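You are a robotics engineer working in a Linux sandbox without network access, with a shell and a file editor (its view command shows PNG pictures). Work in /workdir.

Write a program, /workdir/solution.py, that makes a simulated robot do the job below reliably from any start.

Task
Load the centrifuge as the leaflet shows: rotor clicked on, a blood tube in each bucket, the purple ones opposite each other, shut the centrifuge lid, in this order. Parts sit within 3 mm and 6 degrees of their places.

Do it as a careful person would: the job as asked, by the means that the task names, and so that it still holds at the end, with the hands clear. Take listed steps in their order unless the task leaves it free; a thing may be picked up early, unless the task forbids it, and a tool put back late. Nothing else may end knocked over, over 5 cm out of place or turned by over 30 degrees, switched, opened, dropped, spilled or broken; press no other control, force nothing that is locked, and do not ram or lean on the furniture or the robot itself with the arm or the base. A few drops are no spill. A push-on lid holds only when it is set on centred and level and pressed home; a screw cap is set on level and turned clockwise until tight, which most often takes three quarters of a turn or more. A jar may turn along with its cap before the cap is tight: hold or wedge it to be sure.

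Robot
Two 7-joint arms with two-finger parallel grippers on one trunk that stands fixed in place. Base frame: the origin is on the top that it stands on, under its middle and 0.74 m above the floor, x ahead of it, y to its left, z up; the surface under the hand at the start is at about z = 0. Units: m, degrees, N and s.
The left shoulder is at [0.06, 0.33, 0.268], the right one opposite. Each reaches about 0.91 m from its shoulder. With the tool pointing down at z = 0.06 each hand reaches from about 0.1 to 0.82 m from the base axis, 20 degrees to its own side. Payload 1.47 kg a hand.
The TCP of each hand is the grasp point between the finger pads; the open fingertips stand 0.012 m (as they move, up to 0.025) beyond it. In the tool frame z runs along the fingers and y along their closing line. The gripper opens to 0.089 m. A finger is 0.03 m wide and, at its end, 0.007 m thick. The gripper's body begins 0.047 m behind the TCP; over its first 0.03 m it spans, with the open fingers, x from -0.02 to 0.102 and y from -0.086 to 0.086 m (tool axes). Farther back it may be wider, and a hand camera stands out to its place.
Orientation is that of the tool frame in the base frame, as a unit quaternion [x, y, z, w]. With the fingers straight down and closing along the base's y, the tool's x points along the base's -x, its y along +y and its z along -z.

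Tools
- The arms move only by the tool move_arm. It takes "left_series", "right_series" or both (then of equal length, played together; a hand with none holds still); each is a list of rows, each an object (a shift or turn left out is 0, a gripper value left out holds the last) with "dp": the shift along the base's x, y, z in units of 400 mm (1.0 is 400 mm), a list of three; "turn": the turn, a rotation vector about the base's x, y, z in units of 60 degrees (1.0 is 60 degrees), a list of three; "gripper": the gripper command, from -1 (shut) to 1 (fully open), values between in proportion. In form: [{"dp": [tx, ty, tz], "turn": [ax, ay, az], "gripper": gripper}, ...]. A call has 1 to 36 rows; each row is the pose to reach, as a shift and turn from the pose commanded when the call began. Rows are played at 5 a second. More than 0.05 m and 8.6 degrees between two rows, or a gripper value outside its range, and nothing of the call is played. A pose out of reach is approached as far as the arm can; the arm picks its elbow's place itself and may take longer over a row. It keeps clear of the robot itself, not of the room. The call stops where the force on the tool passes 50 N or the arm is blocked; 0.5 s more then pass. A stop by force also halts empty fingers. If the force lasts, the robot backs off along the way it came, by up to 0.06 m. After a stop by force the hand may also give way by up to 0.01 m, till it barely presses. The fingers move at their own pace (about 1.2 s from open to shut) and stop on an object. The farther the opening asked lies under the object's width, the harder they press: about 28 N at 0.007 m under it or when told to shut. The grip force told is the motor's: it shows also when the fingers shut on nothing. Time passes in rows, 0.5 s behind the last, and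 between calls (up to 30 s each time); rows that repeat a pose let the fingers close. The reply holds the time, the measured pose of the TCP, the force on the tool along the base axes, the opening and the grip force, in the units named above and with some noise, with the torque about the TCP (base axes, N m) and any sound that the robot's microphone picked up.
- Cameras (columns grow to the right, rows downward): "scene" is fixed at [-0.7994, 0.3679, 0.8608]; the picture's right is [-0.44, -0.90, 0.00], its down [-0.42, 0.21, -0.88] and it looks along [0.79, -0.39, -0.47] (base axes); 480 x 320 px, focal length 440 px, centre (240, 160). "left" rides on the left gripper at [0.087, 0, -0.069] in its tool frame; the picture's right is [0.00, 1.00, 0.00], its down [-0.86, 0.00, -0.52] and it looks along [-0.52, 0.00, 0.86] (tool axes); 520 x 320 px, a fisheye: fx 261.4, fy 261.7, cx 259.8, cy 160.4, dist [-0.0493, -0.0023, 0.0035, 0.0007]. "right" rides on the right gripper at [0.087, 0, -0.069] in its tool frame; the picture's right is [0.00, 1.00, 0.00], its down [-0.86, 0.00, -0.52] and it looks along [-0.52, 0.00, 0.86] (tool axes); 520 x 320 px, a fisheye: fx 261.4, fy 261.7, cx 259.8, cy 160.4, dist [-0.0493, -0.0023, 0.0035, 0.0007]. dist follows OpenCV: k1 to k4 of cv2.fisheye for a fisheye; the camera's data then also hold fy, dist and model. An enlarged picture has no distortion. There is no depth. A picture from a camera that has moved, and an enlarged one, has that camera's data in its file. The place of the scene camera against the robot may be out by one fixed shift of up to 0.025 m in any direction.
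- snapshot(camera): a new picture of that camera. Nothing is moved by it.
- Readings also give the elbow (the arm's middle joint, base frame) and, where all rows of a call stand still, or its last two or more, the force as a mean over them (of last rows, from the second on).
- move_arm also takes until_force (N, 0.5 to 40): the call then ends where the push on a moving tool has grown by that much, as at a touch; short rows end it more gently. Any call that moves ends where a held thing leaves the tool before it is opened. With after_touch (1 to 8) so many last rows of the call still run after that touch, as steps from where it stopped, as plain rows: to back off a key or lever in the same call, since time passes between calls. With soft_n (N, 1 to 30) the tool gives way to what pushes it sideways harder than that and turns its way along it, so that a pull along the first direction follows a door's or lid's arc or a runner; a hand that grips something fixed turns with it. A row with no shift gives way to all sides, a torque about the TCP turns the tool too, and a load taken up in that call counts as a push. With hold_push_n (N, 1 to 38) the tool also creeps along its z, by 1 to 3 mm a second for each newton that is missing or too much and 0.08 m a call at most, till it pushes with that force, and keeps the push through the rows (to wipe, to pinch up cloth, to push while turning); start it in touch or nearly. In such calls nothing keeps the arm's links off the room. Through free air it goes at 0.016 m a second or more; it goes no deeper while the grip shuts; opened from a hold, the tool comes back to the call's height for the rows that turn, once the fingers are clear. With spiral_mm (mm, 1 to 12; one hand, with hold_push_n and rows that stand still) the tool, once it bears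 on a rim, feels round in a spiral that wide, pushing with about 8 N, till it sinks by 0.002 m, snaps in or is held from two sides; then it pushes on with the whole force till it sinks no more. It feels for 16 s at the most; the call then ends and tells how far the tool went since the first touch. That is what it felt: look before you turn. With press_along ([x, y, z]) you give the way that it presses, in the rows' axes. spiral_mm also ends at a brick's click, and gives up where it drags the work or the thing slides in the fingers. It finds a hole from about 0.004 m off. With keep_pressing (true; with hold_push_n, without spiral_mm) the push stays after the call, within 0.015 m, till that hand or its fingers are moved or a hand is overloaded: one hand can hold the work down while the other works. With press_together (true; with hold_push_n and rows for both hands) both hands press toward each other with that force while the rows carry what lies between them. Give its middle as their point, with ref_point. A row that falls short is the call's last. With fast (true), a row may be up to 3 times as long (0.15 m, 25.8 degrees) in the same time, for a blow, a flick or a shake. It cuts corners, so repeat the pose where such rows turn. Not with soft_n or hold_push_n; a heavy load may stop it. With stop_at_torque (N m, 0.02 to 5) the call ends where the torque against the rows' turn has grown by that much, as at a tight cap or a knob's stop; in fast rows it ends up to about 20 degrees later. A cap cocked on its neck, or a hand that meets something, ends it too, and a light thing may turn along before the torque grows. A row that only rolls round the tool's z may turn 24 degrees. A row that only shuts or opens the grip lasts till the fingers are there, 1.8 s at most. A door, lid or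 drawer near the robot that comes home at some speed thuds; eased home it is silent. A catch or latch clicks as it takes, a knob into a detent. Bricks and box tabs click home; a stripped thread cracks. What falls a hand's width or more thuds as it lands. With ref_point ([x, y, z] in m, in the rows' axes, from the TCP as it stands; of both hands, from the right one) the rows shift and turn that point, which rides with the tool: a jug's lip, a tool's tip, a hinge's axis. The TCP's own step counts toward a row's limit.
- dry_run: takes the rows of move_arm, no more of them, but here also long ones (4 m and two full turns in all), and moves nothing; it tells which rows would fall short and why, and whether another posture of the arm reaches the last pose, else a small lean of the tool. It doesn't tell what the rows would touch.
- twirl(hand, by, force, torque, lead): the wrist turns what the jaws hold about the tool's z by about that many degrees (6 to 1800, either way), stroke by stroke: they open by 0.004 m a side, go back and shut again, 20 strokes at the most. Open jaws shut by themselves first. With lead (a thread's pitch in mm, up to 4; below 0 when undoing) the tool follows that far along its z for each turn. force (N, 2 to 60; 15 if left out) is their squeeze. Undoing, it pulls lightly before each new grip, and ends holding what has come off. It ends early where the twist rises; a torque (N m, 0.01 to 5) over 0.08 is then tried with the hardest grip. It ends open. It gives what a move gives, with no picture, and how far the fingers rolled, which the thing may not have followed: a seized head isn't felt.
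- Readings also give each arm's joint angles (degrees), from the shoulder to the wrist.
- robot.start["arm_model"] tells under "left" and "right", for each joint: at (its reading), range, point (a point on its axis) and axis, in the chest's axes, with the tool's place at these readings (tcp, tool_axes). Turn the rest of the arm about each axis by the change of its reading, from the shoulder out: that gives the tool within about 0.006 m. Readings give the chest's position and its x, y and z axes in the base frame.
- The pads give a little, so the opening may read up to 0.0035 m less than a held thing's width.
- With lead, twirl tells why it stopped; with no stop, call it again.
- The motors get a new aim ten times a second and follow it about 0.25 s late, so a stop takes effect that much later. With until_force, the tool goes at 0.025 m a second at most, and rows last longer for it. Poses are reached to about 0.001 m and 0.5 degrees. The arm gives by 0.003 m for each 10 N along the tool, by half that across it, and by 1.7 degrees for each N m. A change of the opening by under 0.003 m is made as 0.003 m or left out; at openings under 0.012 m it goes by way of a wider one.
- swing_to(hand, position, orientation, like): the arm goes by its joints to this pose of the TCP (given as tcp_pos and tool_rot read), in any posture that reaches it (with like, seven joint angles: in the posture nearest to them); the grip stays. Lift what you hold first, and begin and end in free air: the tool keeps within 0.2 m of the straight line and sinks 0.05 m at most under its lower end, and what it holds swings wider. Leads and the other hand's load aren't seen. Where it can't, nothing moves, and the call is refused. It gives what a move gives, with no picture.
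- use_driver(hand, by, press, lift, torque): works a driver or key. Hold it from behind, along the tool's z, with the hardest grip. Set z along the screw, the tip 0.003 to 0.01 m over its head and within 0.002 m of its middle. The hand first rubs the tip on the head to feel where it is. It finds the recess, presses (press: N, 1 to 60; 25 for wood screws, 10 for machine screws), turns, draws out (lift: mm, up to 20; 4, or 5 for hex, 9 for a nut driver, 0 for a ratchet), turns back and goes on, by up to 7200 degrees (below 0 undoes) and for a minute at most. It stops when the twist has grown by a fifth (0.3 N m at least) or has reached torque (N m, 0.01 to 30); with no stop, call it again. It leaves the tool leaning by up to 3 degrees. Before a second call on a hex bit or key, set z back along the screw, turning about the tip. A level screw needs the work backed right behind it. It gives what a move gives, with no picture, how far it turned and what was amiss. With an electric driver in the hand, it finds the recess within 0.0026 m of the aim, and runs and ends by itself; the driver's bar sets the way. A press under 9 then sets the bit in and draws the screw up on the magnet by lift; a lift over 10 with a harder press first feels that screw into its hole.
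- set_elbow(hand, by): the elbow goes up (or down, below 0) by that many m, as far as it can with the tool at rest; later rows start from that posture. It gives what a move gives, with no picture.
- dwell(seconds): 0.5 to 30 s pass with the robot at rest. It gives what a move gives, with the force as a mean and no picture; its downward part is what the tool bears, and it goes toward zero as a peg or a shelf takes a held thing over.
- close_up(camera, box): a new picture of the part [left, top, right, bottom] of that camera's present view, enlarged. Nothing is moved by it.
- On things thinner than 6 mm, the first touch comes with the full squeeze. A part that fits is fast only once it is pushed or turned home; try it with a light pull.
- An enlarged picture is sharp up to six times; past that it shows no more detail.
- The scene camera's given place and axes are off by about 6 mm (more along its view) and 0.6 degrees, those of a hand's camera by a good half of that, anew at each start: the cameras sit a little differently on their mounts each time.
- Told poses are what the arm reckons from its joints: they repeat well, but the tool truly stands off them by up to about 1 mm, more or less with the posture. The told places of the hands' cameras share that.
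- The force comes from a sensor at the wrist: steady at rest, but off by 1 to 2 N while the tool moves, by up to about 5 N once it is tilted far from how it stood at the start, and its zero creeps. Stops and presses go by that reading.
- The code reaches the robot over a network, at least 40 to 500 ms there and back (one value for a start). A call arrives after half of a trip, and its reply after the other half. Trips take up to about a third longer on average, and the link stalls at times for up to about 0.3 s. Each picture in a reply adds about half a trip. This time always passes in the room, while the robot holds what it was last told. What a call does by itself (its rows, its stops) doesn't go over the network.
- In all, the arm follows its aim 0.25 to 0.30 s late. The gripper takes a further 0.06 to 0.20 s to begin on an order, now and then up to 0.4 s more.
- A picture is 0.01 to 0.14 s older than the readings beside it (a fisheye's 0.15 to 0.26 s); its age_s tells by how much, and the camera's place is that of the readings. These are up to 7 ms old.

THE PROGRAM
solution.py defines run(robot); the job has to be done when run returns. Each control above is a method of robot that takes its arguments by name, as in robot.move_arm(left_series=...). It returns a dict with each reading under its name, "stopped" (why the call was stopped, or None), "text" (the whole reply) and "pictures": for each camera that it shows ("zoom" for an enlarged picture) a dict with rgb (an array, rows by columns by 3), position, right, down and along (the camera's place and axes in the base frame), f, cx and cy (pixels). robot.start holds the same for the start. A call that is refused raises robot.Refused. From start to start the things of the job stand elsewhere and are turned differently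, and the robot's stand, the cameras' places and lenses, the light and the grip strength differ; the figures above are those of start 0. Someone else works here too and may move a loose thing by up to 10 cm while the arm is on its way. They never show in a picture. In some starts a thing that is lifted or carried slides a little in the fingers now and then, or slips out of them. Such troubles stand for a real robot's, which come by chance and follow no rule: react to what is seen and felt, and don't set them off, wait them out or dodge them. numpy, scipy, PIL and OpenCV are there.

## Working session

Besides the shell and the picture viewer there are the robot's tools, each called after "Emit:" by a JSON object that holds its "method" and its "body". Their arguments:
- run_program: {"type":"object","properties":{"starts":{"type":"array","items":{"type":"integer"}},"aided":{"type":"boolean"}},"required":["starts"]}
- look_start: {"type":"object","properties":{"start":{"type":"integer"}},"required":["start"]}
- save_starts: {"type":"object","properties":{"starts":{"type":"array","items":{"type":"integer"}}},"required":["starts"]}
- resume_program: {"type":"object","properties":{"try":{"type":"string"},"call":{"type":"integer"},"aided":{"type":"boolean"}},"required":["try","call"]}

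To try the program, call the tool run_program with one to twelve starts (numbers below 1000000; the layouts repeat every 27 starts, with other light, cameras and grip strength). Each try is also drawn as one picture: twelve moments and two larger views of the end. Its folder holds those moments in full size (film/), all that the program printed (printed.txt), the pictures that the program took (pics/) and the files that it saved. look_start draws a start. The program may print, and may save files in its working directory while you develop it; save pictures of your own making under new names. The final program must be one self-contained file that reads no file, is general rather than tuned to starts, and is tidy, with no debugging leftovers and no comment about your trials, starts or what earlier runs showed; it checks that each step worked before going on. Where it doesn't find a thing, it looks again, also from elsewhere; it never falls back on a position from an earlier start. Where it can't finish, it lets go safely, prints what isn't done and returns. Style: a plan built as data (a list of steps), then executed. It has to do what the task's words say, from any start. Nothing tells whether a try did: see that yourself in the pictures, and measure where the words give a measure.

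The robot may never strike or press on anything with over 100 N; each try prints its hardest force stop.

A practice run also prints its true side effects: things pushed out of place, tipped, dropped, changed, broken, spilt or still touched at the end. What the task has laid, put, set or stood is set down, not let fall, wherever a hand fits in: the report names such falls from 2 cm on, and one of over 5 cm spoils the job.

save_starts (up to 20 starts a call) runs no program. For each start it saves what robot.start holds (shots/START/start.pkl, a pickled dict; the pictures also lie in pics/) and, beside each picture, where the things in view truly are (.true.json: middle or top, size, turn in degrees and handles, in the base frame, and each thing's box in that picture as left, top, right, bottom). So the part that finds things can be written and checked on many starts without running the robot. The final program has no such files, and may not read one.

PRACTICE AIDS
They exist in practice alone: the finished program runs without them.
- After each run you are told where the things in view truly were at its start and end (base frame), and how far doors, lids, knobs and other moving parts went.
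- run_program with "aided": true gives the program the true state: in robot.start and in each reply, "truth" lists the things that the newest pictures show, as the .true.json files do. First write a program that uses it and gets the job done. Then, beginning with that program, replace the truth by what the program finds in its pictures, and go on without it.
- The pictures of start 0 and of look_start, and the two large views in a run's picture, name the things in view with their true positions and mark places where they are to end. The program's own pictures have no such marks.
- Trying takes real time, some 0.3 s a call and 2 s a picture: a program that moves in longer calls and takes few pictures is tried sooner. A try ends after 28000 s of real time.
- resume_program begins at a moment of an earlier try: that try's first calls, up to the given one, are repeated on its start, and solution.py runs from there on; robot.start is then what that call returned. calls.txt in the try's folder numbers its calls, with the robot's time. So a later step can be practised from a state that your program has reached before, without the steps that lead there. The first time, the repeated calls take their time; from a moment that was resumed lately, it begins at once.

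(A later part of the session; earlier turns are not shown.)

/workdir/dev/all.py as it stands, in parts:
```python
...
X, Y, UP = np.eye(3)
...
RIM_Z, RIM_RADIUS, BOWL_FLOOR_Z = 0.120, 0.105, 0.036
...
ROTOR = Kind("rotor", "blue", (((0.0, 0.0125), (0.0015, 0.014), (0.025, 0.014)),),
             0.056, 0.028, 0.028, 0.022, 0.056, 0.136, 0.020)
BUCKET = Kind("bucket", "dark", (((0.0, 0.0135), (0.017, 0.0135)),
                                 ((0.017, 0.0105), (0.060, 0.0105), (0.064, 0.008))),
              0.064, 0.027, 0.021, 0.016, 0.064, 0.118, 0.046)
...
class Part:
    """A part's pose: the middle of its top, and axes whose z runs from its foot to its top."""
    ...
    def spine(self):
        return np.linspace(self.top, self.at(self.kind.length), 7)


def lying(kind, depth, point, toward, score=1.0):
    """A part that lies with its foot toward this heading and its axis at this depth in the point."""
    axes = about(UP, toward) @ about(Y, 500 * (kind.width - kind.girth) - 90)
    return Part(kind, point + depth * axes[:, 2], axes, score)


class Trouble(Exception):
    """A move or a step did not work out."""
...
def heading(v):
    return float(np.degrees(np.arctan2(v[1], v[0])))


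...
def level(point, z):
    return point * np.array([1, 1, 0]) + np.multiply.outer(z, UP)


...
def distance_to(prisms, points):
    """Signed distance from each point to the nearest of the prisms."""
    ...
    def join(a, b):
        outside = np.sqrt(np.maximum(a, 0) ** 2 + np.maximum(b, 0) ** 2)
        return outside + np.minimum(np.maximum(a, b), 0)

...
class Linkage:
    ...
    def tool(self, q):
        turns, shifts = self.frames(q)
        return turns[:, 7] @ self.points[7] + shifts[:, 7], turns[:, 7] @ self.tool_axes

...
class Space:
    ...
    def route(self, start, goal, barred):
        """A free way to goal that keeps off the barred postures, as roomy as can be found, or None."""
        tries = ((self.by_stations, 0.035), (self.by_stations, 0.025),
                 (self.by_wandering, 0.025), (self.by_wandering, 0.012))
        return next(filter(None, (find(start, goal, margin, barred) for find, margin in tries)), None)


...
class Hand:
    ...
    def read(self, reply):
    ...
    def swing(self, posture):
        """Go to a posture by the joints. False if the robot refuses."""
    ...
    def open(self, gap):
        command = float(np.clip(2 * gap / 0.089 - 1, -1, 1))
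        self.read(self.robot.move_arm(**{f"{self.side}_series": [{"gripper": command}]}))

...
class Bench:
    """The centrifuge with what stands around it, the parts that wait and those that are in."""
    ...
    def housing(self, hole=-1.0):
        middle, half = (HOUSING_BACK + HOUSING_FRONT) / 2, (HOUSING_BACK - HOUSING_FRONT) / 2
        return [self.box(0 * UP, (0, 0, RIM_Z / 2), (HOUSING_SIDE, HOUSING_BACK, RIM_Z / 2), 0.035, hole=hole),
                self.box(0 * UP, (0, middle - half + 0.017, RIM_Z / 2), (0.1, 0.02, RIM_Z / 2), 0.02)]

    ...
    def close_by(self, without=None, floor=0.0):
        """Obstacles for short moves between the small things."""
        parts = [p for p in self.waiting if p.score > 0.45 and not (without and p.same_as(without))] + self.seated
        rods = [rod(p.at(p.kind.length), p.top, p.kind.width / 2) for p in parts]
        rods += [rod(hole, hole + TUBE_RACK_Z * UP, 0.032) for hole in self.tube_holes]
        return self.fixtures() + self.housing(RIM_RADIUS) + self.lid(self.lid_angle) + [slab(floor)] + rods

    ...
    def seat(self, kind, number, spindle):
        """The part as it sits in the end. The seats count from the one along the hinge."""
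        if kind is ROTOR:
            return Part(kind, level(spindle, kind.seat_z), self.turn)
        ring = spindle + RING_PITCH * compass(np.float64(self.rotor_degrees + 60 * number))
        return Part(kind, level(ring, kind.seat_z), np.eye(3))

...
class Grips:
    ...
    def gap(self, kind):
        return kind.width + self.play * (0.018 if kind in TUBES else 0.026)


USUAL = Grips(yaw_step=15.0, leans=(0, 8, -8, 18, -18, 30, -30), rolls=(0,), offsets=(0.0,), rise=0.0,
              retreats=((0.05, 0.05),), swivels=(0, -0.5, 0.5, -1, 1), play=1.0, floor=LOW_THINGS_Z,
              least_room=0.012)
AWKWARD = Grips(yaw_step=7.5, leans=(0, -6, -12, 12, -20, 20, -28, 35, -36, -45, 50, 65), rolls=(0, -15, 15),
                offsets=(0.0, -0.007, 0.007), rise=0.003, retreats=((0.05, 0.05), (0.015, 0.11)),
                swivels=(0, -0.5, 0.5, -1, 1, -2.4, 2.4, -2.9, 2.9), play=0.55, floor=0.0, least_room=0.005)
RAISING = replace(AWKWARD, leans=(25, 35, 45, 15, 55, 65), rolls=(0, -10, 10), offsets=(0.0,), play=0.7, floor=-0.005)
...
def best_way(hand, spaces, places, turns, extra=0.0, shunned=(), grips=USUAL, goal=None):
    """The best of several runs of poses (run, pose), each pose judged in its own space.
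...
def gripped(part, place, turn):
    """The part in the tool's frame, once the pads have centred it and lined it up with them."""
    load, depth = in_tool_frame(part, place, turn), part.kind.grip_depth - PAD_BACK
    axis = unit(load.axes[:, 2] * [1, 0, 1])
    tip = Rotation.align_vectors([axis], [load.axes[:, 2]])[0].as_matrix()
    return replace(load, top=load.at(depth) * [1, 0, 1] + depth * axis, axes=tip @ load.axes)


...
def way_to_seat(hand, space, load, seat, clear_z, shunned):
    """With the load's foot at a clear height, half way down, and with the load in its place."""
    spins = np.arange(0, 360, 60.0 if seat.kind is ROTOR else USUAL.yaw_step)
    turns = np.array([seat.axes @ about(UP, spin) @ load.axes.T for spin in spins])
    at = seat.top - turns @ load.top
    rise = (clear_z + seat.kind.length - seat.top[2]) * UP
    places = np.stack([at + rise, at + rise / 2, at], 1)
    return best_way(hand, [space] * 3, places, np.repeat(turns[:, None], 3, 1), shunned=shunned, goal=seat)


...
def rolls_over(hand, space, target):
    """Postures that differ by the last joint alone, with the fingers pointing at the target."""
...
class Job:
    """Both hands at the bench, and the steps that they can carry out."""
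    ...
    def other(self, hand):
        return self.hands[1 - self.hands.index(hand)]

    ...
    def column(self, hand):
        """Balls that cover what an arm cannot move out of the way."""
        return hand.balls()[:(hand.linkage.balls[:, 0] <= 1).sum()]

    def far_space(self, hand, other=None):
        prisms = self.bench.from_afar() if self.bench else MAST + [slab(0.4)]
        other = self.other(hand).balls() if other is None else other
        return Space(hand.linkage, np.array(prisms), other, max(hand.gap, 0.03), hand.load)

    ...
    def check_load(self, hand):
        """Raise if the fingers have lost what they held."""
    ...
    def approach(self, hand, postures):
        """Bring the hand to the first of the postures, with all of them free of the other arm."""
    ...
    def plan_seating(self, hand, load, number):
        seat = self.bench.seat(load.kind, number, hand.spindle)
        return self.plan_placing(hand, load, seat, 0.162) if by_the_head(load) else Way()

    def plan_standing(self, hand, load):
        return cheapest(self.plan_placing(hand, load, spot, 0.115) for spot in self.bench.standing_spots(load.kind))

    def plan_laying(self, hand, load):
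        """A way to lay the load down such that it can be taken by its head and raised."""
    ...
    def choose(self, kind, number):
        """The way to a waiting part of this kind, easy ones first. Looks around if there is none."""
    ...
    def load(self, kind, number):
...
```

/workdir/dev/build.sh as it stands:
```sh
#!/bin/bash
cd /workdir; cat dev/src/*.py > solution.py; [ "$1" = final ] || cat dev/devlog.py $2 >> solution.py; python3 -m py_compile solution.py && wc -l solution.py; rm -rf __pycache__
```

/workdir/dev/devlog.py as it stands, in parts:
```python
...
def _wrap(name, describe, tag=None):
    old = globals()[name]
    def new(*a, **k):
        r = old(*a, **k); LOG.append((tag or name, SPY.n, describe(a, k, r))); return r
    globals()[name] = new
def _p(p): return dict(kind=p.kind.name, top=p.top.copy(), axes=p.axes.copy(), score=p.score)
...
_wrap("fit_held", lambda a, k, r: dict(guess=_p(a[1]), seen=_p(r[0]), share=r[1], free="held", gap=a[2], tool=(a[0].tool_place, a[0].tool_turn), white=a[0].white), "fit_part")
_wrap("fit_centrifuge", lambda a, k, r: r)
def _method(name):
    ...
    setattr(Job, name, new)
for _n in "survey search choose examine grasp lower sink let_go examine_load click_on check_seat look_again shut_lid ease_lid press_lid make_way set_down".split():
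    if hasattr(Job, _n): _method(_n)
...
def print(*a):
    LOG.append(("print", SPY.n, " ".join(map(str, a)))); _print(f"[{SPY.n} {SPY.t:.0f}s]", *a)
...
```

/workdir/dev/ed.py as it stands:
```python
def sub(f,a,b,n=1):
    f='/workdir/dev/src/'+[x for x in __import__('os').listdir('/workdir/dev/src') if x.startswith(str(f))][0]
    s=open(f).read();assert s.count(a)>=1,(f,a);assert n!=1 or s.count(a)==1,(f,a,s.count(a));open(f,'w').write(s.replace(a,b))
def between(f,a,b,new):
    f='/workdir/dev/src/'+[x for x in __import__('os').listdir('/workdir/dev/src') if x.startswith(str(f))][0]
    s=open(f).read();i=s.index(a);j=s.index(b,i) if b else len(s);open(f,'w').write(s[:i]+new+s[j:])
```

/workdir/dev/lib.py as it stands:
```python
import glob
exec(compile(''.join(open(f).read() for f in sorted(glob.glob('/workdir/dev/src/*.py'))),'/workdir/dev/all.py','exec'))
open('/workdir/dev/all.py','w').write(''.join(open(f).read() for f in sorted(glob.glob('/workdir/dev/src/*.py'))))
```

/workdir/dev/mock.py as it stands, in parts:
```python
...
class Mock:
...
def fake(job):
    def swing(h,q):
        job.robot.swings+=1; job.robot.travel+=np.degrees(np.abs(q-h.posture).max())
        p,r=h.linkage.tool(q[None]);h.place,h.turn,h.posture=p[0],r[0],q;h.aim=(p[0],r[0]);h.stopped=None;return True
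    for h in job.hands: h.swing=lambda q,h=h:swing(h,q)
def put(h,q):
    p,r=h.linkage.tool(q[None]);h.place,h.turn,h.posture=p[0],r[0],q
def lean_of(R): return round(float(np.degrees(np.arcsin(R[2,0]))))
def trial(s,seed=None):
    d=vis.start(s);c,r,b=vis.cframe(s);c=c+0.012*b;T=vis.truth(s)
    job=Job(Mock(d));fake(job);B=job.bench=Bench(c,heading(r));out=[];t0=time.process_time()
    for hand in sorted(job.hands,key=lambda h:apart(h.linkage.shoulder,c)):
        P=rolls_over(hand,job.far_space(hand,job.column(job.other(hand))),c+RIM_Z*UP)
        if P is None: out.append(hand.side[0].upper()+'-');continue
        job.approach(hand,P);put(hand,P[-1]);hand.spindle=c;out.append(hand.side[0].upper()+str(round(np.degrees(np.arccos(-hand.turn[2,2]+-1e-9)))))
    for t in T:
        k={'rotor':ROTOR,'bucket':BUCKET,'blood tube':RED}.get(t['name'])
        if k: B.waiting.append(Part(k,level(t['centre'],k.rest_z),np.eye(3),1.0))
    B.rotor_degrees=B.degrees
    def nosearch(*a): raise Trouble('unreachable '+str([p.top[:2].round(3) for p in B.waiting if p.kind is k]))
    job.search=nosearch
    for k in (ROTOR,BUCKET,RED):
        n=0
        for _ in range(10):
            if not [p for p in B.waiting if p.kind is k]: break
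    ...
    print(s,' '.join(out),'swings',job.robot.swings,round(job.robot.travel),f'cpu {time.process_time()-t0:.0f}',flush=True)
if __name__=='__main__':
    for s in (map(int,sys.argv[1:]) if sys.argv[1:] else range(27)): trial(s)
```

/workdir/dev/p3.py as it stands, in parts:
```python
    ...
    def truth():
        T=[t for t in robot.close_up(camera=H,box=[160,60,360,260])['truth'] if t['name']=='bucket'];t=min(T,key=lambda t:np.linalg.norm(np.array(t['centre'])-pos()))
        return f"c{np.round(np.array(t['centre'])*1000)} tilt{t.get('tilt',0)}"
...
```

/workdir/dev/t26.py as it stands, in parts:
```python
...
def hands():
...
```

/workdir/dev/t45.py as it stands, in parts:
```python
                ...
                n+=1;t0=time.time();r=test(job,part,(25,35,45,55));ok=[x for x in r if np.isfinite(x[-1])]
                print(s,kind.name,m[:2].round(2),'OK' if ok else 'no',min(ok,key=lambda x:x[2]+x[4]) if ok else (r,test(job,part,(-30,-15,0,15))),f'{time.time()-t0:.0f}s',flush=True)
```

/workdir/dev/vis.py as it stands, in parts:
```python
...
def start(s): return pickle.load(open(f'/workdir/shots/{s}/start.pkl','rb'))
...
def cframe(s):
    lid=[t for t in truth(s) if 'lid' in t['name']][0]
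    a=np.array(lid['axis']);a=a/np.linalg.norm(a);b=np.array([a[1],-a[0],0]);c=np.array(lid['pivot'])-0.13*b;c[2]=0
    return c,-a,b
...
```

```bash
cd /workdir/dev; cat > t49.py <<'EOF'
"""planning of recoveries"""
from mock import *
def setup(s,kind):
    d=vis.start(s);c,r,b=vis.cframe(s);c=c+0.012*b;T=vis.truth(s)
    job=Job(Mock(d));fake(job);B=job.bench=Bench(c,heading(r));B.rotor_degrees=B.degrees
    for hand in job.hands:
        if rolls_over(hand,job.far_space(hand,job.column(job.other(hand))),c+RIM_Z*UP) is not None: hand.spindle=c
    job.last_hand=job.hands[0]
    P=[Part(k,level(t['centre'],k.rest_z),np.eye(3),1.0) for t in T for k in [{'rotor':ROTOR,'bucket':BUCKET,'blood tube':RED}.get(t['name'])] if k and t['tilt']<10]
    P.sort(key=lambda p:p.kind is not ROTOR)
    if kind is BUCKET: B.vacated=[p for p in P if p.kind is not RED];B.waiting=[p for p in P if p.kind is RED]
    else: tubes=[p for p in P if p.kind is RED];B.vacated=[p for p in P if p not in tubes[:2]];B.waiting=[replace(p,kind=PURPLE) for p in tubes[:2]]
    B.seated=[B.seat(ROTOR,0,c)]+[B.seat(BUCKET,n,c) for n in range(5 if kind is BUCKET else 6)]+([B.seat(RED,n,c) for n in(1,2,4)] if kind is RED else [])
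    def nosearch(*a): raise Trouble('unreachable')
    job.search=nosearch
    return job,P
def recover(job,part):
    B=job.bench;B.waiting.append(part);out=[];k=part.kind
    try:
        for _ in range(4):
            w=job.choose(k,5);h=w.hand;h.gap=w.grips.gap(k);job.approach(h,w.postures);B.waiting.remove(w.goal);h.gap=k.width
            h.load=gripped(w.goal,w.places[2],w.turns[2]);put(h,w.postures[-1])
            out.append(f"{h.side[0]}{'U' if w.grips is USUAL else 'A' if w.grips is AWKWARD else 'R' if w.grips is RAISING else 'S'}{lean_of(w.turns[0])}:{w.cost:.0f}")
            v=job.plan_seating(h,h.load,5);done=bool(v);v=v or job.plan_standing(h,h.load) or job.plan_laying(h,h.load)
            out.append(('seat' if done else 'stand' if v.goal.upright else 'lay')+str(lean_of(v.turns[0])))
            job.approach(h,v.postures);h.load=None;put(h,v.postures[0])
            if done: break
            B.waiting.append(v.goal)
    except Trouble as e: out.append('!!'+str(e))
    return ' '.join(out)
if __name__=='__main__':
    if sys.argv[1]=='26':
      for toward in (26,206):
        job,P=setup(26,BUCKET);t0=time.time()
        print(toward,recover(job,lying(BUCKET,0.032,np.array([-0.077,0.299,0.012]),toward)),f'{time.time()-t0:.0f}s',flush=True)
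    rng=np.random.default_rng(int(sys.argv[1]))
    for s in range(int(sys.argv[1])%2,27,2):
        for kind in (BUCKET,RED):
            job,P=setup(s,kind);B=job.bench
            while 1:
                src=rng.choice([p for p in P if p.kind is kind]);m=src.top+rng.uniform()*(B.spindle-src.top)+rng.normal(0,0.05,3)
                part=lying(kind,kind.length/2,level(m,(kind.width+kind.girth)/4),rng.uniform(0,360))
                if distance_to(B.close_by(None,-1)+B.housing(),part.spine).min()>kind.width/2: break
            t0=time.time();print(s,kind.name[:3],np.round(distance_to(B.housing(),part.spine[[0,-1]]),2),np.round(distance_to(B.close_by(None,-1),part.spine[[0,3,-1]]),2),recover(job,part),f'{time.time()-t0:.0f}s',flush=True)
EOF
(timeout 560 python3 t49.py 1 > /tmp/a.txt 2>&1 &); timeout 560 python3 t49.py 26; sleep 10; cat /tmp/a.txt
```

```text
26 lR44:11 seat-42 5s
206 rS0:25 lay0 rR45:6 seat-42 14s
0 buc [0.12 0.09] [0.12 0.1  0.09] lR35:17 stand-52 lU0:3 seat0 3s
0 red [0.18 0.1 ] [0.04 0.04 0.03] rR-15:8 seat74 2s
2 buc [0.11 0.08] [0.11 0.09 0.08] rR44:11 seat-42 4s
2 red [0.02 0.1 ] [0.02 0.05 0.02] rS-15:26 lay-15 rR15:5 seat-74 5s
4 buc [0.08 0.1 ] [0.08 0.09 0.06] lR-15:20 stand72 lU8:5 seat8 3s
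4 red [0.02 0.07] [0.02 0.04 0.03] lS-15:28 lay-15 rR15:9 seat-74 6s
6 buc [0.14 0.11] [0.04 0.05 0.07] lR-25:19 stand62 lU8:4 seat8 3s
6 red [0.1  0.15] [0.02 0.06 0.11] rR-15:11 seat74 2s
8 buc [0.24 0.19] [0.06 0.05 0.02] lS15:25 lay15 rR45:10 seat-42 8s
8 red [0.18 0.11] [0.03 0.05 0.07] rR-15:9 seat74 2s
10 buc [0.11 0.06] [0.05 0.07 0.06] rR-15:15 stand72 rU0:3 seat0 3s
10 red [0.07 0.06] [0.04 0.03 0.03] rR-25:10 seat64 2s
12 buc [0.19 0.19] [0.06 0.08 0.11] lR34:20 stand-52 lU-8:3 seat-8 4s
12 red [0.04 0.02] [0.01 0.03 0.02] !!unreachable 0s
14 buc [0.02 0.08] [0.02 0.05 0.08] rS-15:24 lay-15 rR45:8 seat-42 6s
14 red [0.09 0.05] [0.09 0.05 0.01] lR45:8 seat-44 1s
16 buc [0.09 0.13] [0.05 0.08 0.1 ] lS0:23 lay0 rR45:10 seat-42 9s
16 red [0.01 0.08] [0.01 0.01 0.03] !!unreachable 0s
18 buc [0.28 0.22] [0.08 0.05 0.02] rS0:24 lay0 rR45:8 seat-42 5s
18 red [0.11 0.02] [0.02 0.02 0.02] !!unreachable 0s
20 buc [0.11 0.15] [0.11 0.13 0.15] rR44:11 seat-42 2s
20 red [0.08 0.06] [0.01 0.05 0.06] rR15:11 seat-74 1s
22 buc [0.13 0.19] [0.09 0.08 0.08] lR-15:14 stand72 lU8:3 seat8 2s
22 red [0.1  0.13] [0.1  0.06 0.03] lR-25:7 seat64 1s
24 buc [0.06 0.02] [0.06 0.04 0.02] lR65:10 seat-22 2s
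24 red [0.02 0.08] [0.02 0.05 0.08] lS0:24 lay0 lR45:6 seat-44 5s
26 buc [0.11 0.1 ] [0.11 0.1  0.1 ] lR45:6 seat-42 1s
26 red [0.12 0.19] [0.02 0.04 0.06] rS0:25 lay0 rR-25:6 seat64 5s
1 buc [0.08 0.06] [0.08 0.06 0.06] lR55:8 seat-32 3s
1 red [0.13 0.21] [0.04 0.05 0.07] rS0:26 lay0 rR25:5 seat-64 7s
3 buc [0.02 0.03] [0.02 0.02 0.03] !!unreachable 0s
3 red [0.1  0.03] [0.03 0.06 0.03] rR-15:8 seat74 4s
5 buc [0.26 0.19] [0.03 0.02 0.03] !!unreachable 0s
5 red [0.04 0.02] [0.04 0.03 0.02] !!unreachable 0s
7 buc [0.19 0.16] [0.15 0.14 0.12] lR-15:18 stand72 lU8:4 seat8 3s
7 red [0.09 0.17] [0.05 0.04 0.03] rR15:8 seat-74 1s
9 buc [0.14 0.19] [0.02 0.05 0.08] rS0:23 lay0 rR45:8 seat-42 10s
9 red [0.11 0.04] [0.03 0.01 0.03] !!unreachable 0s
11 buc [0.06 0.02] [0.06 0.03 0.02] lR45:6 seat-42 2s
11 red [0.18 0.13] [0.08 0.05 0.01] !!unreachable 0s
13 buc [0.12 0.14] [0.12 0.13 0.14] rR44:11 seat-42 2s
13 red [0.02 0.07] [0.02 0.03 0.02] !!unreachable 0s
15 buc [0.12 0.1 ] [0.1  0.11 0.1 ] rR44:15 seat-42 4s
15 red [0.11 0.19] [0.06 0.05 0.03] rR15:7 seat-74 4s
17 buc [0.08 0.12] [0.08 0.1  0.12] lR-25:18 stand62 lU0:3 seat0 3s
17 red [0.1  0.02] [0.05 0.05 0.02] rR-25:8 seat64 4s
19 buc [0.23 0.21] [0.04 0.06 0.04] rR-15:15 stand72 rU-30:6 seat-30 2s
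19 red [0.28 0.23] [0.11 0.07 0.03] rR-15:7 seat74 2s
21 buc [0.04 0.04] [0.04 0.03 0.04] lR54:14 seat-32 1s
21 red [0.02 0.06] [0.02 0.03 0.04] lS-15:29 lay-15 lR15:7 seat-74 1s
23 buc [0.35 0.28] [0.07 0.06 0.06] rR44:12 seat-42 4s
23 red [0.13 0.05] [0.03 0.03 0.04] rR-15:9 seat74 2s
25 buc [0.17 0.1 ] [0.1  0.12 0.1 ] lR-15:14 stand72 rU0:4 seat0 6s
25 red [0.15 0.06] [0.07 0.07 0.06] lS0:25 lay0 rR-15:8 seat74 8s
```

```bash
cd /workdir/dev; python3 - <<'EOF'
from ed import *
sub(6,'''    return best_way(hand, [space] * 3, places, np.repeat(turns[:, None], 3, 1), shunned=shunned, goal=seat)''','''    steep = np.maximum(np.degrees(np.arccos(np.clip(-turns[:, 2, 2], -1, 1))) - 45, 0) / 8
    return best_way(hand, [space] * 3, places, np.repeat(turns[:, None], 3, 1), steep, shunned, goal=seat)''')
s=open('devlog.py').read()
s=s.replace('''_wrap("fit_centrifuge"''','''_wrap("fit_fallen", lambda a, k, r: dict(guess=_p(a[1]), seen=_p(r[0] or a[1]), share=r[1], free="fallen", gap=a[3], tool=(a[0].tool_place, a[0].tool_turn), white=a[0].white), "fit_part")
_wrap("fit_centrifuge"''').replace('"survey search choose','"hunt survey search choose')
open('devlog.py','w').write(s)
EOF
cat > e7.py <<'EOF'

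_go, _DROPS = Job.go, {}
def go(self, hand, goal):
    if not _DROPS:
        rng = _DROPS["rng"] = np.random.default_rng(int(abs(self.hands[0].lens["position"][0]) * 1e6 + self.hands[0].lens["f"] * 1e3))
        _DROPS.update(n=0, at={int(rng.integers(2, 8)), int(rng.integers(9, 15))})
    if hand.load and self.bench:
        _DROPS["n"] += 1
        if _DROPS["n"] in _DROPS["at"]:
            first = self.far_space(hand).route(hand.posture, goal, hand.barred)[0]
            for f in [*_DROPS["rng"].uniform(0.2, 0.9, 10), 0.1, 0.0]:
                q = hand.posture + f * (first - hand.posture)
                if distance_to(self.bench.housing(), level(hand.linkage.tool(q[None])[0], np.array([0.05])))[0] > 0.05: break
            hand.swing(q); hand.open(0.05); self.robot.dwell(seconds=1); print("DROP", hand.load.kind.name, hand.place.round(3)); self.check_load(hand)
    _go(self, hand, goal)
Job.go = go
EOF
./build.sh dev dev/e7.py
```

```text
2153 solution.py
```

Emit:
{"method": "run_program", "body": {"starts": [3023,3025,3029,3032,3036,3042]}}

```text
start 3023: the program ran to its end; ended at 775 s after 510 calls; force stops 0; side effects: none; picture: runs/026_start3023/film.png
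truly, at the start (base frame, m): bucket middle [0.384, -0.006, 0.032], turned 16.0 degrees; bucket middle [0.392, 0.124, 0.032], turned -152.0 degrees; bucket middle [0.304, -0.059, 0.032], turned -87.0 degrees; bucket middle [0.511, 0.235, 0.032], turned -39.0 degrees; bucket middle [-0.077, 0.299, 0.012], turned 116.0 degrees; bucket middle [0.248, -0.04, 0.032], turned 126.0 degrees; blood tube middle [0.124, 0.185, 0.048], turned -18.0 degrees; blood tube middle [0.118, 0.116, 0.048], turned 7.0 degrees; blood tube middle [0.193, 0.182, 0.048], turned 32.0 degrees; blood tube middle [0.161, 0.218, 0.048], turned 57.0 degrees; blood tube middle [0.156, 0.149, 0.048], turned 82.0 degrees; blood tube middle [0.086, 0.151, 0.048], turned 107.0 degrees; rotor middle [0.614, 0.346, 0.028], turned 121.0 degrees; centrifuge lid middle [0.214, 0.422, 0.246], turned to 100.0 degrees (shut 0.0, open 100.0)
truly, at the end (base frame, m): bucket middle [0.334, 0.268, 0.086], turned 5.0 degrees; bucket middle [0.356, 0.349, 0.086], turned -108.0 degrees; bucket middle [0.288, 0.28, 0.086], turned -60.0 degrees; bucket middle [0.368, 0.302, 0.086], turned 70.0 degrees; rotor middle [0.322, 0.315, 0.108], turned 164.0 degrees; centrifuge lid middle [0.325, 0.312, 0.141], turned to -0.0 degrees (shut 0.0, open 100.0); centrifuge middle [0.329, 0.308, 0.067], turned 45.0 degrees; bucket rack middle [0.212, 0.078, 0.02], turned 45.0 degrees; tube rack middle [0.139, 0.166, 0.023], turned 42.0 degrees
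truly, parts that move: centrifuge lid turns from 0 (shut) to 100 (open) degrees: 100 at the start, -0 to 100 on the way, -0 at the end
[166 248s] DROP bucket [ 0.388 -0.003  0.226]
[167 250s] hang a bucket in ring 5: the bucket slipped out of the fingers
[236 342s] hang a bucket in ring 6: no free way for the right arm
[276 407s] DROP bucket [0.419 0.108 0.233]
[277 408s] hang a bucket in ring 6: the bucket slipped out of the fingers
[510 775s] The centrifuge is loaded and shut.
[510 775s] real 1631s cpu 75s

start 3025: the program ran to its end; ended at 1202 s after 723 calls; force stops 0; side effects: none; picture: runs/026_start3025/film.png
truly, at the start (base frame, m): bucket middle [0.494, 0.213, 0.032], turned -26.0 degrees; bucket middle [0.28, -0.025, 0.032], turned -127.0 degrees; bucket middle [0.068, 0.099, 0.032], turned 168.0 degrees; bucket middle [0.402, 0.126, 0.032], turned -118.0 degrees; bucket middle [0.09, 0.237, 0.032], turned -154.0 degrees; bucket middle [0.17, 0.408, 0.032], turned 175.0 degrees; blood tube middle [0.132, 0.2, 0.048], turned -18.0 degrees; blood tube middle [0.127, 0.131, 0.048], turned 7.0 degrees; blood tube middle [0.201, 0.197, 0.048], turned 32.0 degrees; blood tube middle [0.169, 0.233, 0.048], turned 57.0 degrees; blood tube middle [0.164, 0.164, 0.048], turned 82.0 degrees; blood tube middle [0.095, 0.166, 0.048], turned 107.0 degrees; rotor middle [0.574, 0.414, 0.028], turned -43.0 degrees; centrifuge lid middle [0.214, 0.422, 0.246], turned to 100.0 degrees (shut 0.0, open 100.0)
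truly, at the end (base frame, m): bucket middle [0.288, 0.281, 0.086], turned 94.0 degrees; bucket middle [0.276, 0.327, 0.086], turned -114.0 degrees; bucket middle [0.356, 0.348, 0.086], turned -90.0 degrees; bucket middle [0.309, 0.361, 0.086], turned -133.0 degrees; bucket middle [0.167, 0.186, 0.058], turned 48.0 degrees; bucket middle [0.334, 0.268, 0.086], turned 28.0 degrees; blood tube middle [0.132, 0.2, 0.048], turned -17.0 degrees; blood tube middle [0.127, 0.131, 0.048], turned 7.0 degrees; blood tube middle [0.2, 0.197, 0.048], turned 34.0 degrees; blood tube middle [0.169, 0.235, 0.048], turned 57.0 degrees; blood tube middle [0.164, 0.162, 0.048], turned 85.0 degrees; blood tube middle [0.095, 0.166, 0.048], turned 107.0 degrees; rotor middle [0.322, 0.315, 0.108], turned 45.0 degrees; centrifuge lid middle [0.214, 0.422, 0.246], turned to 100.0 degrees (shut 0.0, open 100.0)
truly, parts that move: centrifuge lid turns from 0 (shut) to 100 (open) degrees: 100 at the start, 100 to 100 on the way, 100 at the end
[207 330s] DROP bucket [0.171 0.22  0.224]
[208 332s] hang a bucket in ring 6: the bucket slipped out of the fingers
[350 529s] hang a bucket in ring 6: no bucket could be taken where it seemed to be
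[406 624s] hang a bucket in ring 6: no bucket found within reach
[616 975s] hang a bucket in ring 6: no bucket found within reach
[676 1097s] hang a bucket in ring 6: no bucket found within reach
[723 1201s] hang a bucket in ring 6: no bucket found within reach
[723 1201s] Not done: hang a bucket in ring 6; put a red tube in bucket 2; put a red tube in bucket 3; put a red tube in bucket 5; put a red tube in bucket 6; put a purple tube in bucket 1; put a purple tube in bucket 4; shut the lid
[723 1201s] real 2481s cpu 306s

start 3029: the program ran to its end; ended at 587 s after 377 calls; force stops 0; side effects: none; picture: runs/026_start3029/film.png
truly, at the start (base frame, m): bucket middle [0.203, -0.295, 0.032], turned 90.0 degrees; bucket middle [0.458, 0.047, 0.032], turned -106.0 degrees; bucket middle [0.086, 0.098, 0.032], turned -91.0 degrees; bucket middle [0.349, 0.173, 0.032], turned 37.0 degrees; bucket middle [0.088, -0.141, 0.032], turned 49.0 degrees; bucket middle [0.037, -0.1, 0.032], turned -55.0 degrees; blood tube middle [0.233, 0.067, 0.048], turned -102.0 degrees; blood tube middle [0.163, 0.065, 0.048], turned -77.0 degrees; blood tube middle [0.237, -0.003, 0.048], turned -52.0 degrees; blood tube middle [0.27, 0.033, 0.048], turned -27.0 degrees; blood tube middle [0.2, 0.031, 0.048], turned -2.0 degrees; blood tube middle [0.196, 0.1, 0.048], turned 23.0 degrees; rotor middle [0.544, -0.402, 0.028], turned 117.0 degrees; centrifuge lid middle [0.493, -0.073, 0.246], turned to 100.0 degrees (shut 0.0, open 100.0)
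truly, at the end (base frame, m): bucket middle [0.42, -0.214, 0.086], turned 27.0 degrees; bucket middle [0.433, -0.169, 0.086], turned -168.0 degrees; bucket middle [0.399, -0.134, 0.086], turned -147.0 degrees; bucket middle [0.373, -0.227, 0.086], turned -147.0 degrees; blood tube middle [0.34, -0.193, 0.108], turned -117.0 degrees; blood tube middle [0.399, -0.134, 0.108], turned -48.0 degrees; rotor middle [0.385, -0.18, 0.108], turned 135.0 degrees; centrifuge lid middle [0.382, -0.184, 0.141], turned to -0.0 degrees (shut 0.0, open 100.0); centrifuge middle [0.378, -0.187, 0.067], turned -45.0 degrees; bucket rack middle [0.148, -0.071, 0.02], turned -45.0 degrees; tube rack middle [0.215, 0.048, 0.023], turned -43.0 degrees
truly, parts that move: centrifuge lid turns from 0 (shut) to 100 (open) degrees: 100 at the start, -0 to 100 on the way, -0 at the end
[129 207s] DROP bucket [ 0.108 -0.083  0.26 ]
[130 208s] hang a bucket in ring 4: the bucket slipped out of the fingers
[317 470s] DROP purple tube [ 0.303 -0.016  0.267]
[318 472s] put a purple tube in bucket 4: the purple tube slipped out of the fingers
[377 587s] The centrifuge is loaded and shut.
[377 587s] real 1332s cpu 30s

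start 3032: the program ran to its end; ended at 1789 s after 1020 calls; force stops 0; side effects: none; picture: runs/026_start3032/film.png
truly, at the start (base frame, m): bucket middle [0.074, -0.137, 0.032], turned 156.0 degrees; bucket middle [0.42, 0.085, 0.032], turned 161.0 degrees; bucket middle [0.0, -0.129, 0.032], turned -174.0 degrees; bucket middle [0.076, 0.104, 0.032], turned -64.0 degrees; bucket middle [0.147, 0.145, 0.032], turned -171.0 degrees; bucket middle [0.185, -0.245, 0.032], turned 132.0 degrees; blood tube middle [0.269, 0.047, 0.048], turned -114.0 degrees; blood tube middle [0.201, 0.058, 0.048], turned -89.0 degrees; blood tube middle [0.261, -0.022, 0.048], turned -64.0 degrees; blood tube middle [0.299, 0.007, 0.048], turned -39.0 degrees; blood tube middle [0.231, 0.018, 0.048], turned -14.0 degrees; blood tube middle [0.24, 0.087, 0.048], turned 11.0 degrees; rotor middle [0.544, -0.474, 0.028], turned -53.0 degrees; centrifuge lid middle [0.493, -0.073, 0.246], turned to 100.0 degrees (shut 0.0, open 100.0)
truly, at the end (base frame, m): blood tube middle [0.201, 0.058, 0.048], turned -89.0 degrees; rotor middle [0.385, -0.18, 0.108], turned 16.0 degrees; centrifuge lid middle [0.493, -0.073, 0.246], turned to 100.0 degrees (shut 0.0, open 100.0)
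truly, parts that move: centrifuge lid turns from 0 (shut) to 100 (open) degrees: 100 at the start, 100 to 100 on the way, 100 at the end
[151 253s] DROP bucket [0.21  0.052 0.268]
[152 254s] hang a bucket in ring 5: the bucket slipped out of the fingers
[357 578s] hang a bucket in ring 6: no bucket could be taken where it seemed to be
[563 908s] hang a bucket in ring 6: no bucket could be taken where it seemed to be
[766 1274s] hang a bucket in ring 6: no bucket found within reach
[814 1374s] hang a bucket in ring 6: no bucket found within reach
[911 1563s] hang a bucket in ring 6: no bucket found within reach
[1019 1786s] hang a bucket in ring 6: no bucket found within reach
[1020 1789s] Not done: hang a bucket in ring 6; put a red tube in bucket 2; put a red tube in bucket 3; put a red tube in bucket 5; put a red tube in bucket 6; put a purple tube in bucket 1; put a purple tube in bucket 4; shut the lid
[1020 1789s] real 3729s cpu 429s

start 3036: the program ran to its end; ended at 1500 s after 816 calls; force stops 0; side effects: none; picture: runs/026_start3036/film.png
truly, at the start (base frame, m): bucket middle [0.331, 0.045, 0.032], turned -74.0 degrees; bucket middle [0.289, 0.002, 0.032], turned -39.0 degrees; bucket middle [0.217, -0.075, 0.032], turned -80.0 degrees; bucket middle [0.045, 0.217, 0.032], turned -133.0 degrees; bucket middle [0.415, 0.125, 0.032], turned -44.0 degrees; bucket middle [0.143, -0.042, 0.032], turned 56.0 degrees; blood tube middle [0.101, 0.165, 0.048], turned -6.0 degrees; blood tube middle [0.111, 0.096, 0.048], turned 19.0 degrees; blood tube middle [0.169, 0.177, 0.048], turned 44.0 degrees; blood tube middle [0.13, 0.205, 0.048], turned 69.0 degrees; blood tube middle [0.14, 0.137, 0.048], turned 94.0 degrees;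 blood tube middle [0.072, 0.124, 0.048], turned 119.0 degrees; rotor middle [0.555, 0.441, 0.028], turned 166.0 degrees; centrifuge lid middle [0.214, 0.422, 0.246], turned to 100.0 degrees (shut 0.0, open 100.0)
truly, at the end (base frame, m): bucket middle [0.288, 0.28, 0.086], turned 62.0 degrees; bucket middle [0.275, 0.327, 0.086], turned -174.0 degrees; bucket middle [0.369, 0.303, 0.086], turned 117.0 degrees; bucket middle [0.355, 0.349, 0.086], turned -165.0 degrees; bucket middle [0.335, 0.269, 0.086], turned -40.0 degrees; bucket middle [0.309, 0.361, 0.086], turned -71.0 degrees; blood tube middle [0.15, 0.27, 0.007], turned -102.0 degrees; blood tube middle [0.31, 0.361, 0.108], turned -11.0 degrees; blood tube middle [0.369, 0.303, 0.108], turned 14.0 degrees; blood tube middle [0.355, 0.349, 0.108], turned 54.0 degrees; blood tube middle [0.335, 0.269, 0.108], turned 64.0 degrees; blood tube middle [0.276, 0.327, 0.108], turned 104.0 degrees; rotor middle [0.322, 0.315, 0.108], turned -134.0 degrees; centrifuge lid middle [0.214, 0.422, 0.246], turned to 100.0 degrees (shut 0.0, open 100.0)
truly, parts that move: centrifuge lid turns from 0 (shut) to 100 (open) degrees: 100 at the start, 100 to 100 on the way, 100 at the end
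[114 202s] DROP bucket [ 0.23  -0.013  0.277]
[115 204s] hang a bucket in ring 3: the bucket slipped out of the fingers
[197 341s] hang a bucket in ring 6: the bucket slipped out of the fingers
[330 560s] DROP purple tube [0.163 0.228 0.276]
[331 561s] put a purple tube in bucket 1: the purple tube slipped out of the fingers
[401 690s] put a purple tube in bucket 4: no purple tube found within reach
[441 771s] put a purple tube in bucket 4: no purple tube found within reach
[540 951s] put a purple tube in bucket 4: no purple tube could be taken where it seemed to be
[727 1308s] put a purple tube in bucket 4: no purple tube found within reach
[782 1433s] put a purple tube in bucket 4: no purple tube found within reach
[816 1500s] put a purple tube in bucket 4: no purple tube found within reach
[816 1500s] Not done: put a purple tube in bucket 4; shut the lid
[816 1500s] real 3033s cpu 176s

start 3042: the program ran to its end; ended at 629 s after 394 calls; force stops 0; side effects: none; picture: runs/026_start3042/film.png
truly, at the start (base frame, m): bucket middle [0.295, 0.192, 0.032], turned -69.0 degrees; bucket middle [0.167, -0.288, 0.032], turned 19.0 degrees; bucket middle [0.03, -0.204, 0.032], turned -109.0 degrees; bucket middle [0.512, 0.084, 0.032], turned 145.0 degrees; bucket middle [0.096, 0.087, 0.032], turned -7.0 degrees; bucket middle [0.227, -0.296, 0.032], turned -56.0 degrees; blood tube middle [0.272, 0.047, 0.048], turned -106.0 degrees; blood tube middle [0.203, 0.049, 0.048], turned -81.0 degrees; blood tube middle [0.272, -0.023, 0.048], turned -56.0 degrees; blood tube middle [0.307, 0.011, 0.048], turned -31.0 degrees; blood tube middle [0.238, 0.013, 0.048], turned -6.0 degrees; blood tube middle [0.237, 0.082, 0.048], turned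 19.0 degrees; rotor middle [0.515, -0.504, 0.028], turned 48.0 degrees; centrifuge lid middle [0.493, -0.073, 0.246], turned to 100.0 degrees (shut 0.0, open 100.0)
truly, at the end (base frame, m): bucket middle [0.398, -0.134, 0.086], turned -71.0 degrees; bucket middle [0.145, -0.252, 0.012], turned 52.0 degrees; bucket middle [0.419, -0.214, 0.086], turned -81.0 degrees; bucket middle [0.352, -0.146, 0.086], turned -35.0 degrees; bucket middle [0.432, -0.168, 0.086], turned 115.0 degrees; bucket middle [0.195, -0.257, 0.012], turned 52.0 degrees; blood tube middle [0.272, 0.047, 0.048], turned -106.0 degrees; blood tube middle [0.203, 0.049, 0.048], turned -81.0 degrees; blood tube middle [0.272, -0.023, 0.048], turned -56.0 degrees; blood tube middle [0.307, 0.011, 0.048], turned -31.0 degrees; blood tube middle [0.238, 0.013, 0.048], turned -6.0 degrees; blood tube middle [0.237, 0.082, 0.048], turned 19.0 degrees; rotor middle [0.385, -0.18, 0.108], turned 135.0 degrees; centrifuge lid middle [0.493, -0.073, 0.246], turned to 100.0 degrees (shut 0.0, open 100.0); centrifuge middle [0.378, -0.187, 0.067], turned -45.0 degrees; bucket rack middle [0.148, -0.071, 0.02], turned -45.0 degrees
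truly, parts that move: centrifuge lid turns from 0 (shut) to 100 (open) degrees: 100 at the start, 100 to 100 on the way, 100 at the end
[149 232s] DROP bucket [ 0.226 -0.295  0.182]
[150 233s] hang a bucket in ring 4: the bucket slipped out of the fingers
[199 312s] hang a bucket in ring 5: the fingers missed the bucket
[211 326s] hang a bucket in ring 5: the fingers missed the bucket
[275 428s] hang a bucket in ring 5: the fingers missed the bucket
[312 486s] hang a bucket in ring 5: the fingers missed the bucket
[339 532s] hang a bucket in ring 5: the fingers missed the bucket
[393 620s] hang a bucket in ring 5: the fingers missed the bucket
[394 629s] Not done: hang a bucket in ring 5; hang a bucket in ring 6; put a red tube in bucket 2; put a red tube in bucket 3; put a red tube in bucket 5; put a red tube in bucket 6; put a purple tube in bucket 1; put a purple tube in bucket 4; shut the lid
[394 629s] real 1294s cpu 118s
```

```bash
cd /workdir/dev; wc -l src/*.py; ls /workdir/runs | tail -20; cat build.sh; cat e7.py
```

```text
   179 src/1_base.py
   280 src/2_arm.py
   546 src/3_see.py
   110 src/4_hand.py
   137 src/5_bench.py
   228 src/6_ways.py
   608 src/7_job.py
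  2088 total
024_start512345
024_start640001
024_start70021
024_start8415
024_start90210
024_start999001
025_start2001
025_start2004
025_start2008
025_start2010
025_start2014
025_start2017
025_start2020
025_start2024
026_start3023
026_start3025
026_start3029
026_start3032
026_start3036
026_start3042
#!/bin/bash
cd /workdir; cat dev/src/*.py > solution.py; [ "$1" = final ] || cat dev/devlog.py $2 >> solution.py; python3 -m py_compile solution.py && wc -l solution.py; rm -rf __pycache__

_go, _DROPS = Job.go, {}
def go(self, hand, goal):
    if not _DROPS:
        rng = _DROPS["rng"] = np.random.default_rng(int(abs(self.hands[0].lens["position"][0]) * 1e6 + self.hands[0].lens["f"] * 1e3))
        _DROPS.update(n=0, at={int(rng.integers(2, 8)), int(rng.integers(9, 15))})
    if hand.load and self.bench:
        _DROPS["n"] += 1
        if _DROPS["n"] in _DROPS["at"]:
            first = self.far_space(hand).route(hand.posture, goal, hand.barred)[0]
            for f in [*_DROPS["rng"].uniform(0.2, 0.9, 10), 0.1, 0.0]:
                q = hand.posture + f * (first - hand.posture)
                if distance_to(self.bench.housing(), level(hand.linkage.tool(q[None])[0], np.array([0.05])))[0] > 0.05: break
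            hand.swing(q); hand.open(0.05); self.robot.dwell(seconds=1); print("DROP", hand.load.kind.name, hand.place.round(3)); self.check_load(hand)
    _go(self, hand, goal)
Job.go = go
```

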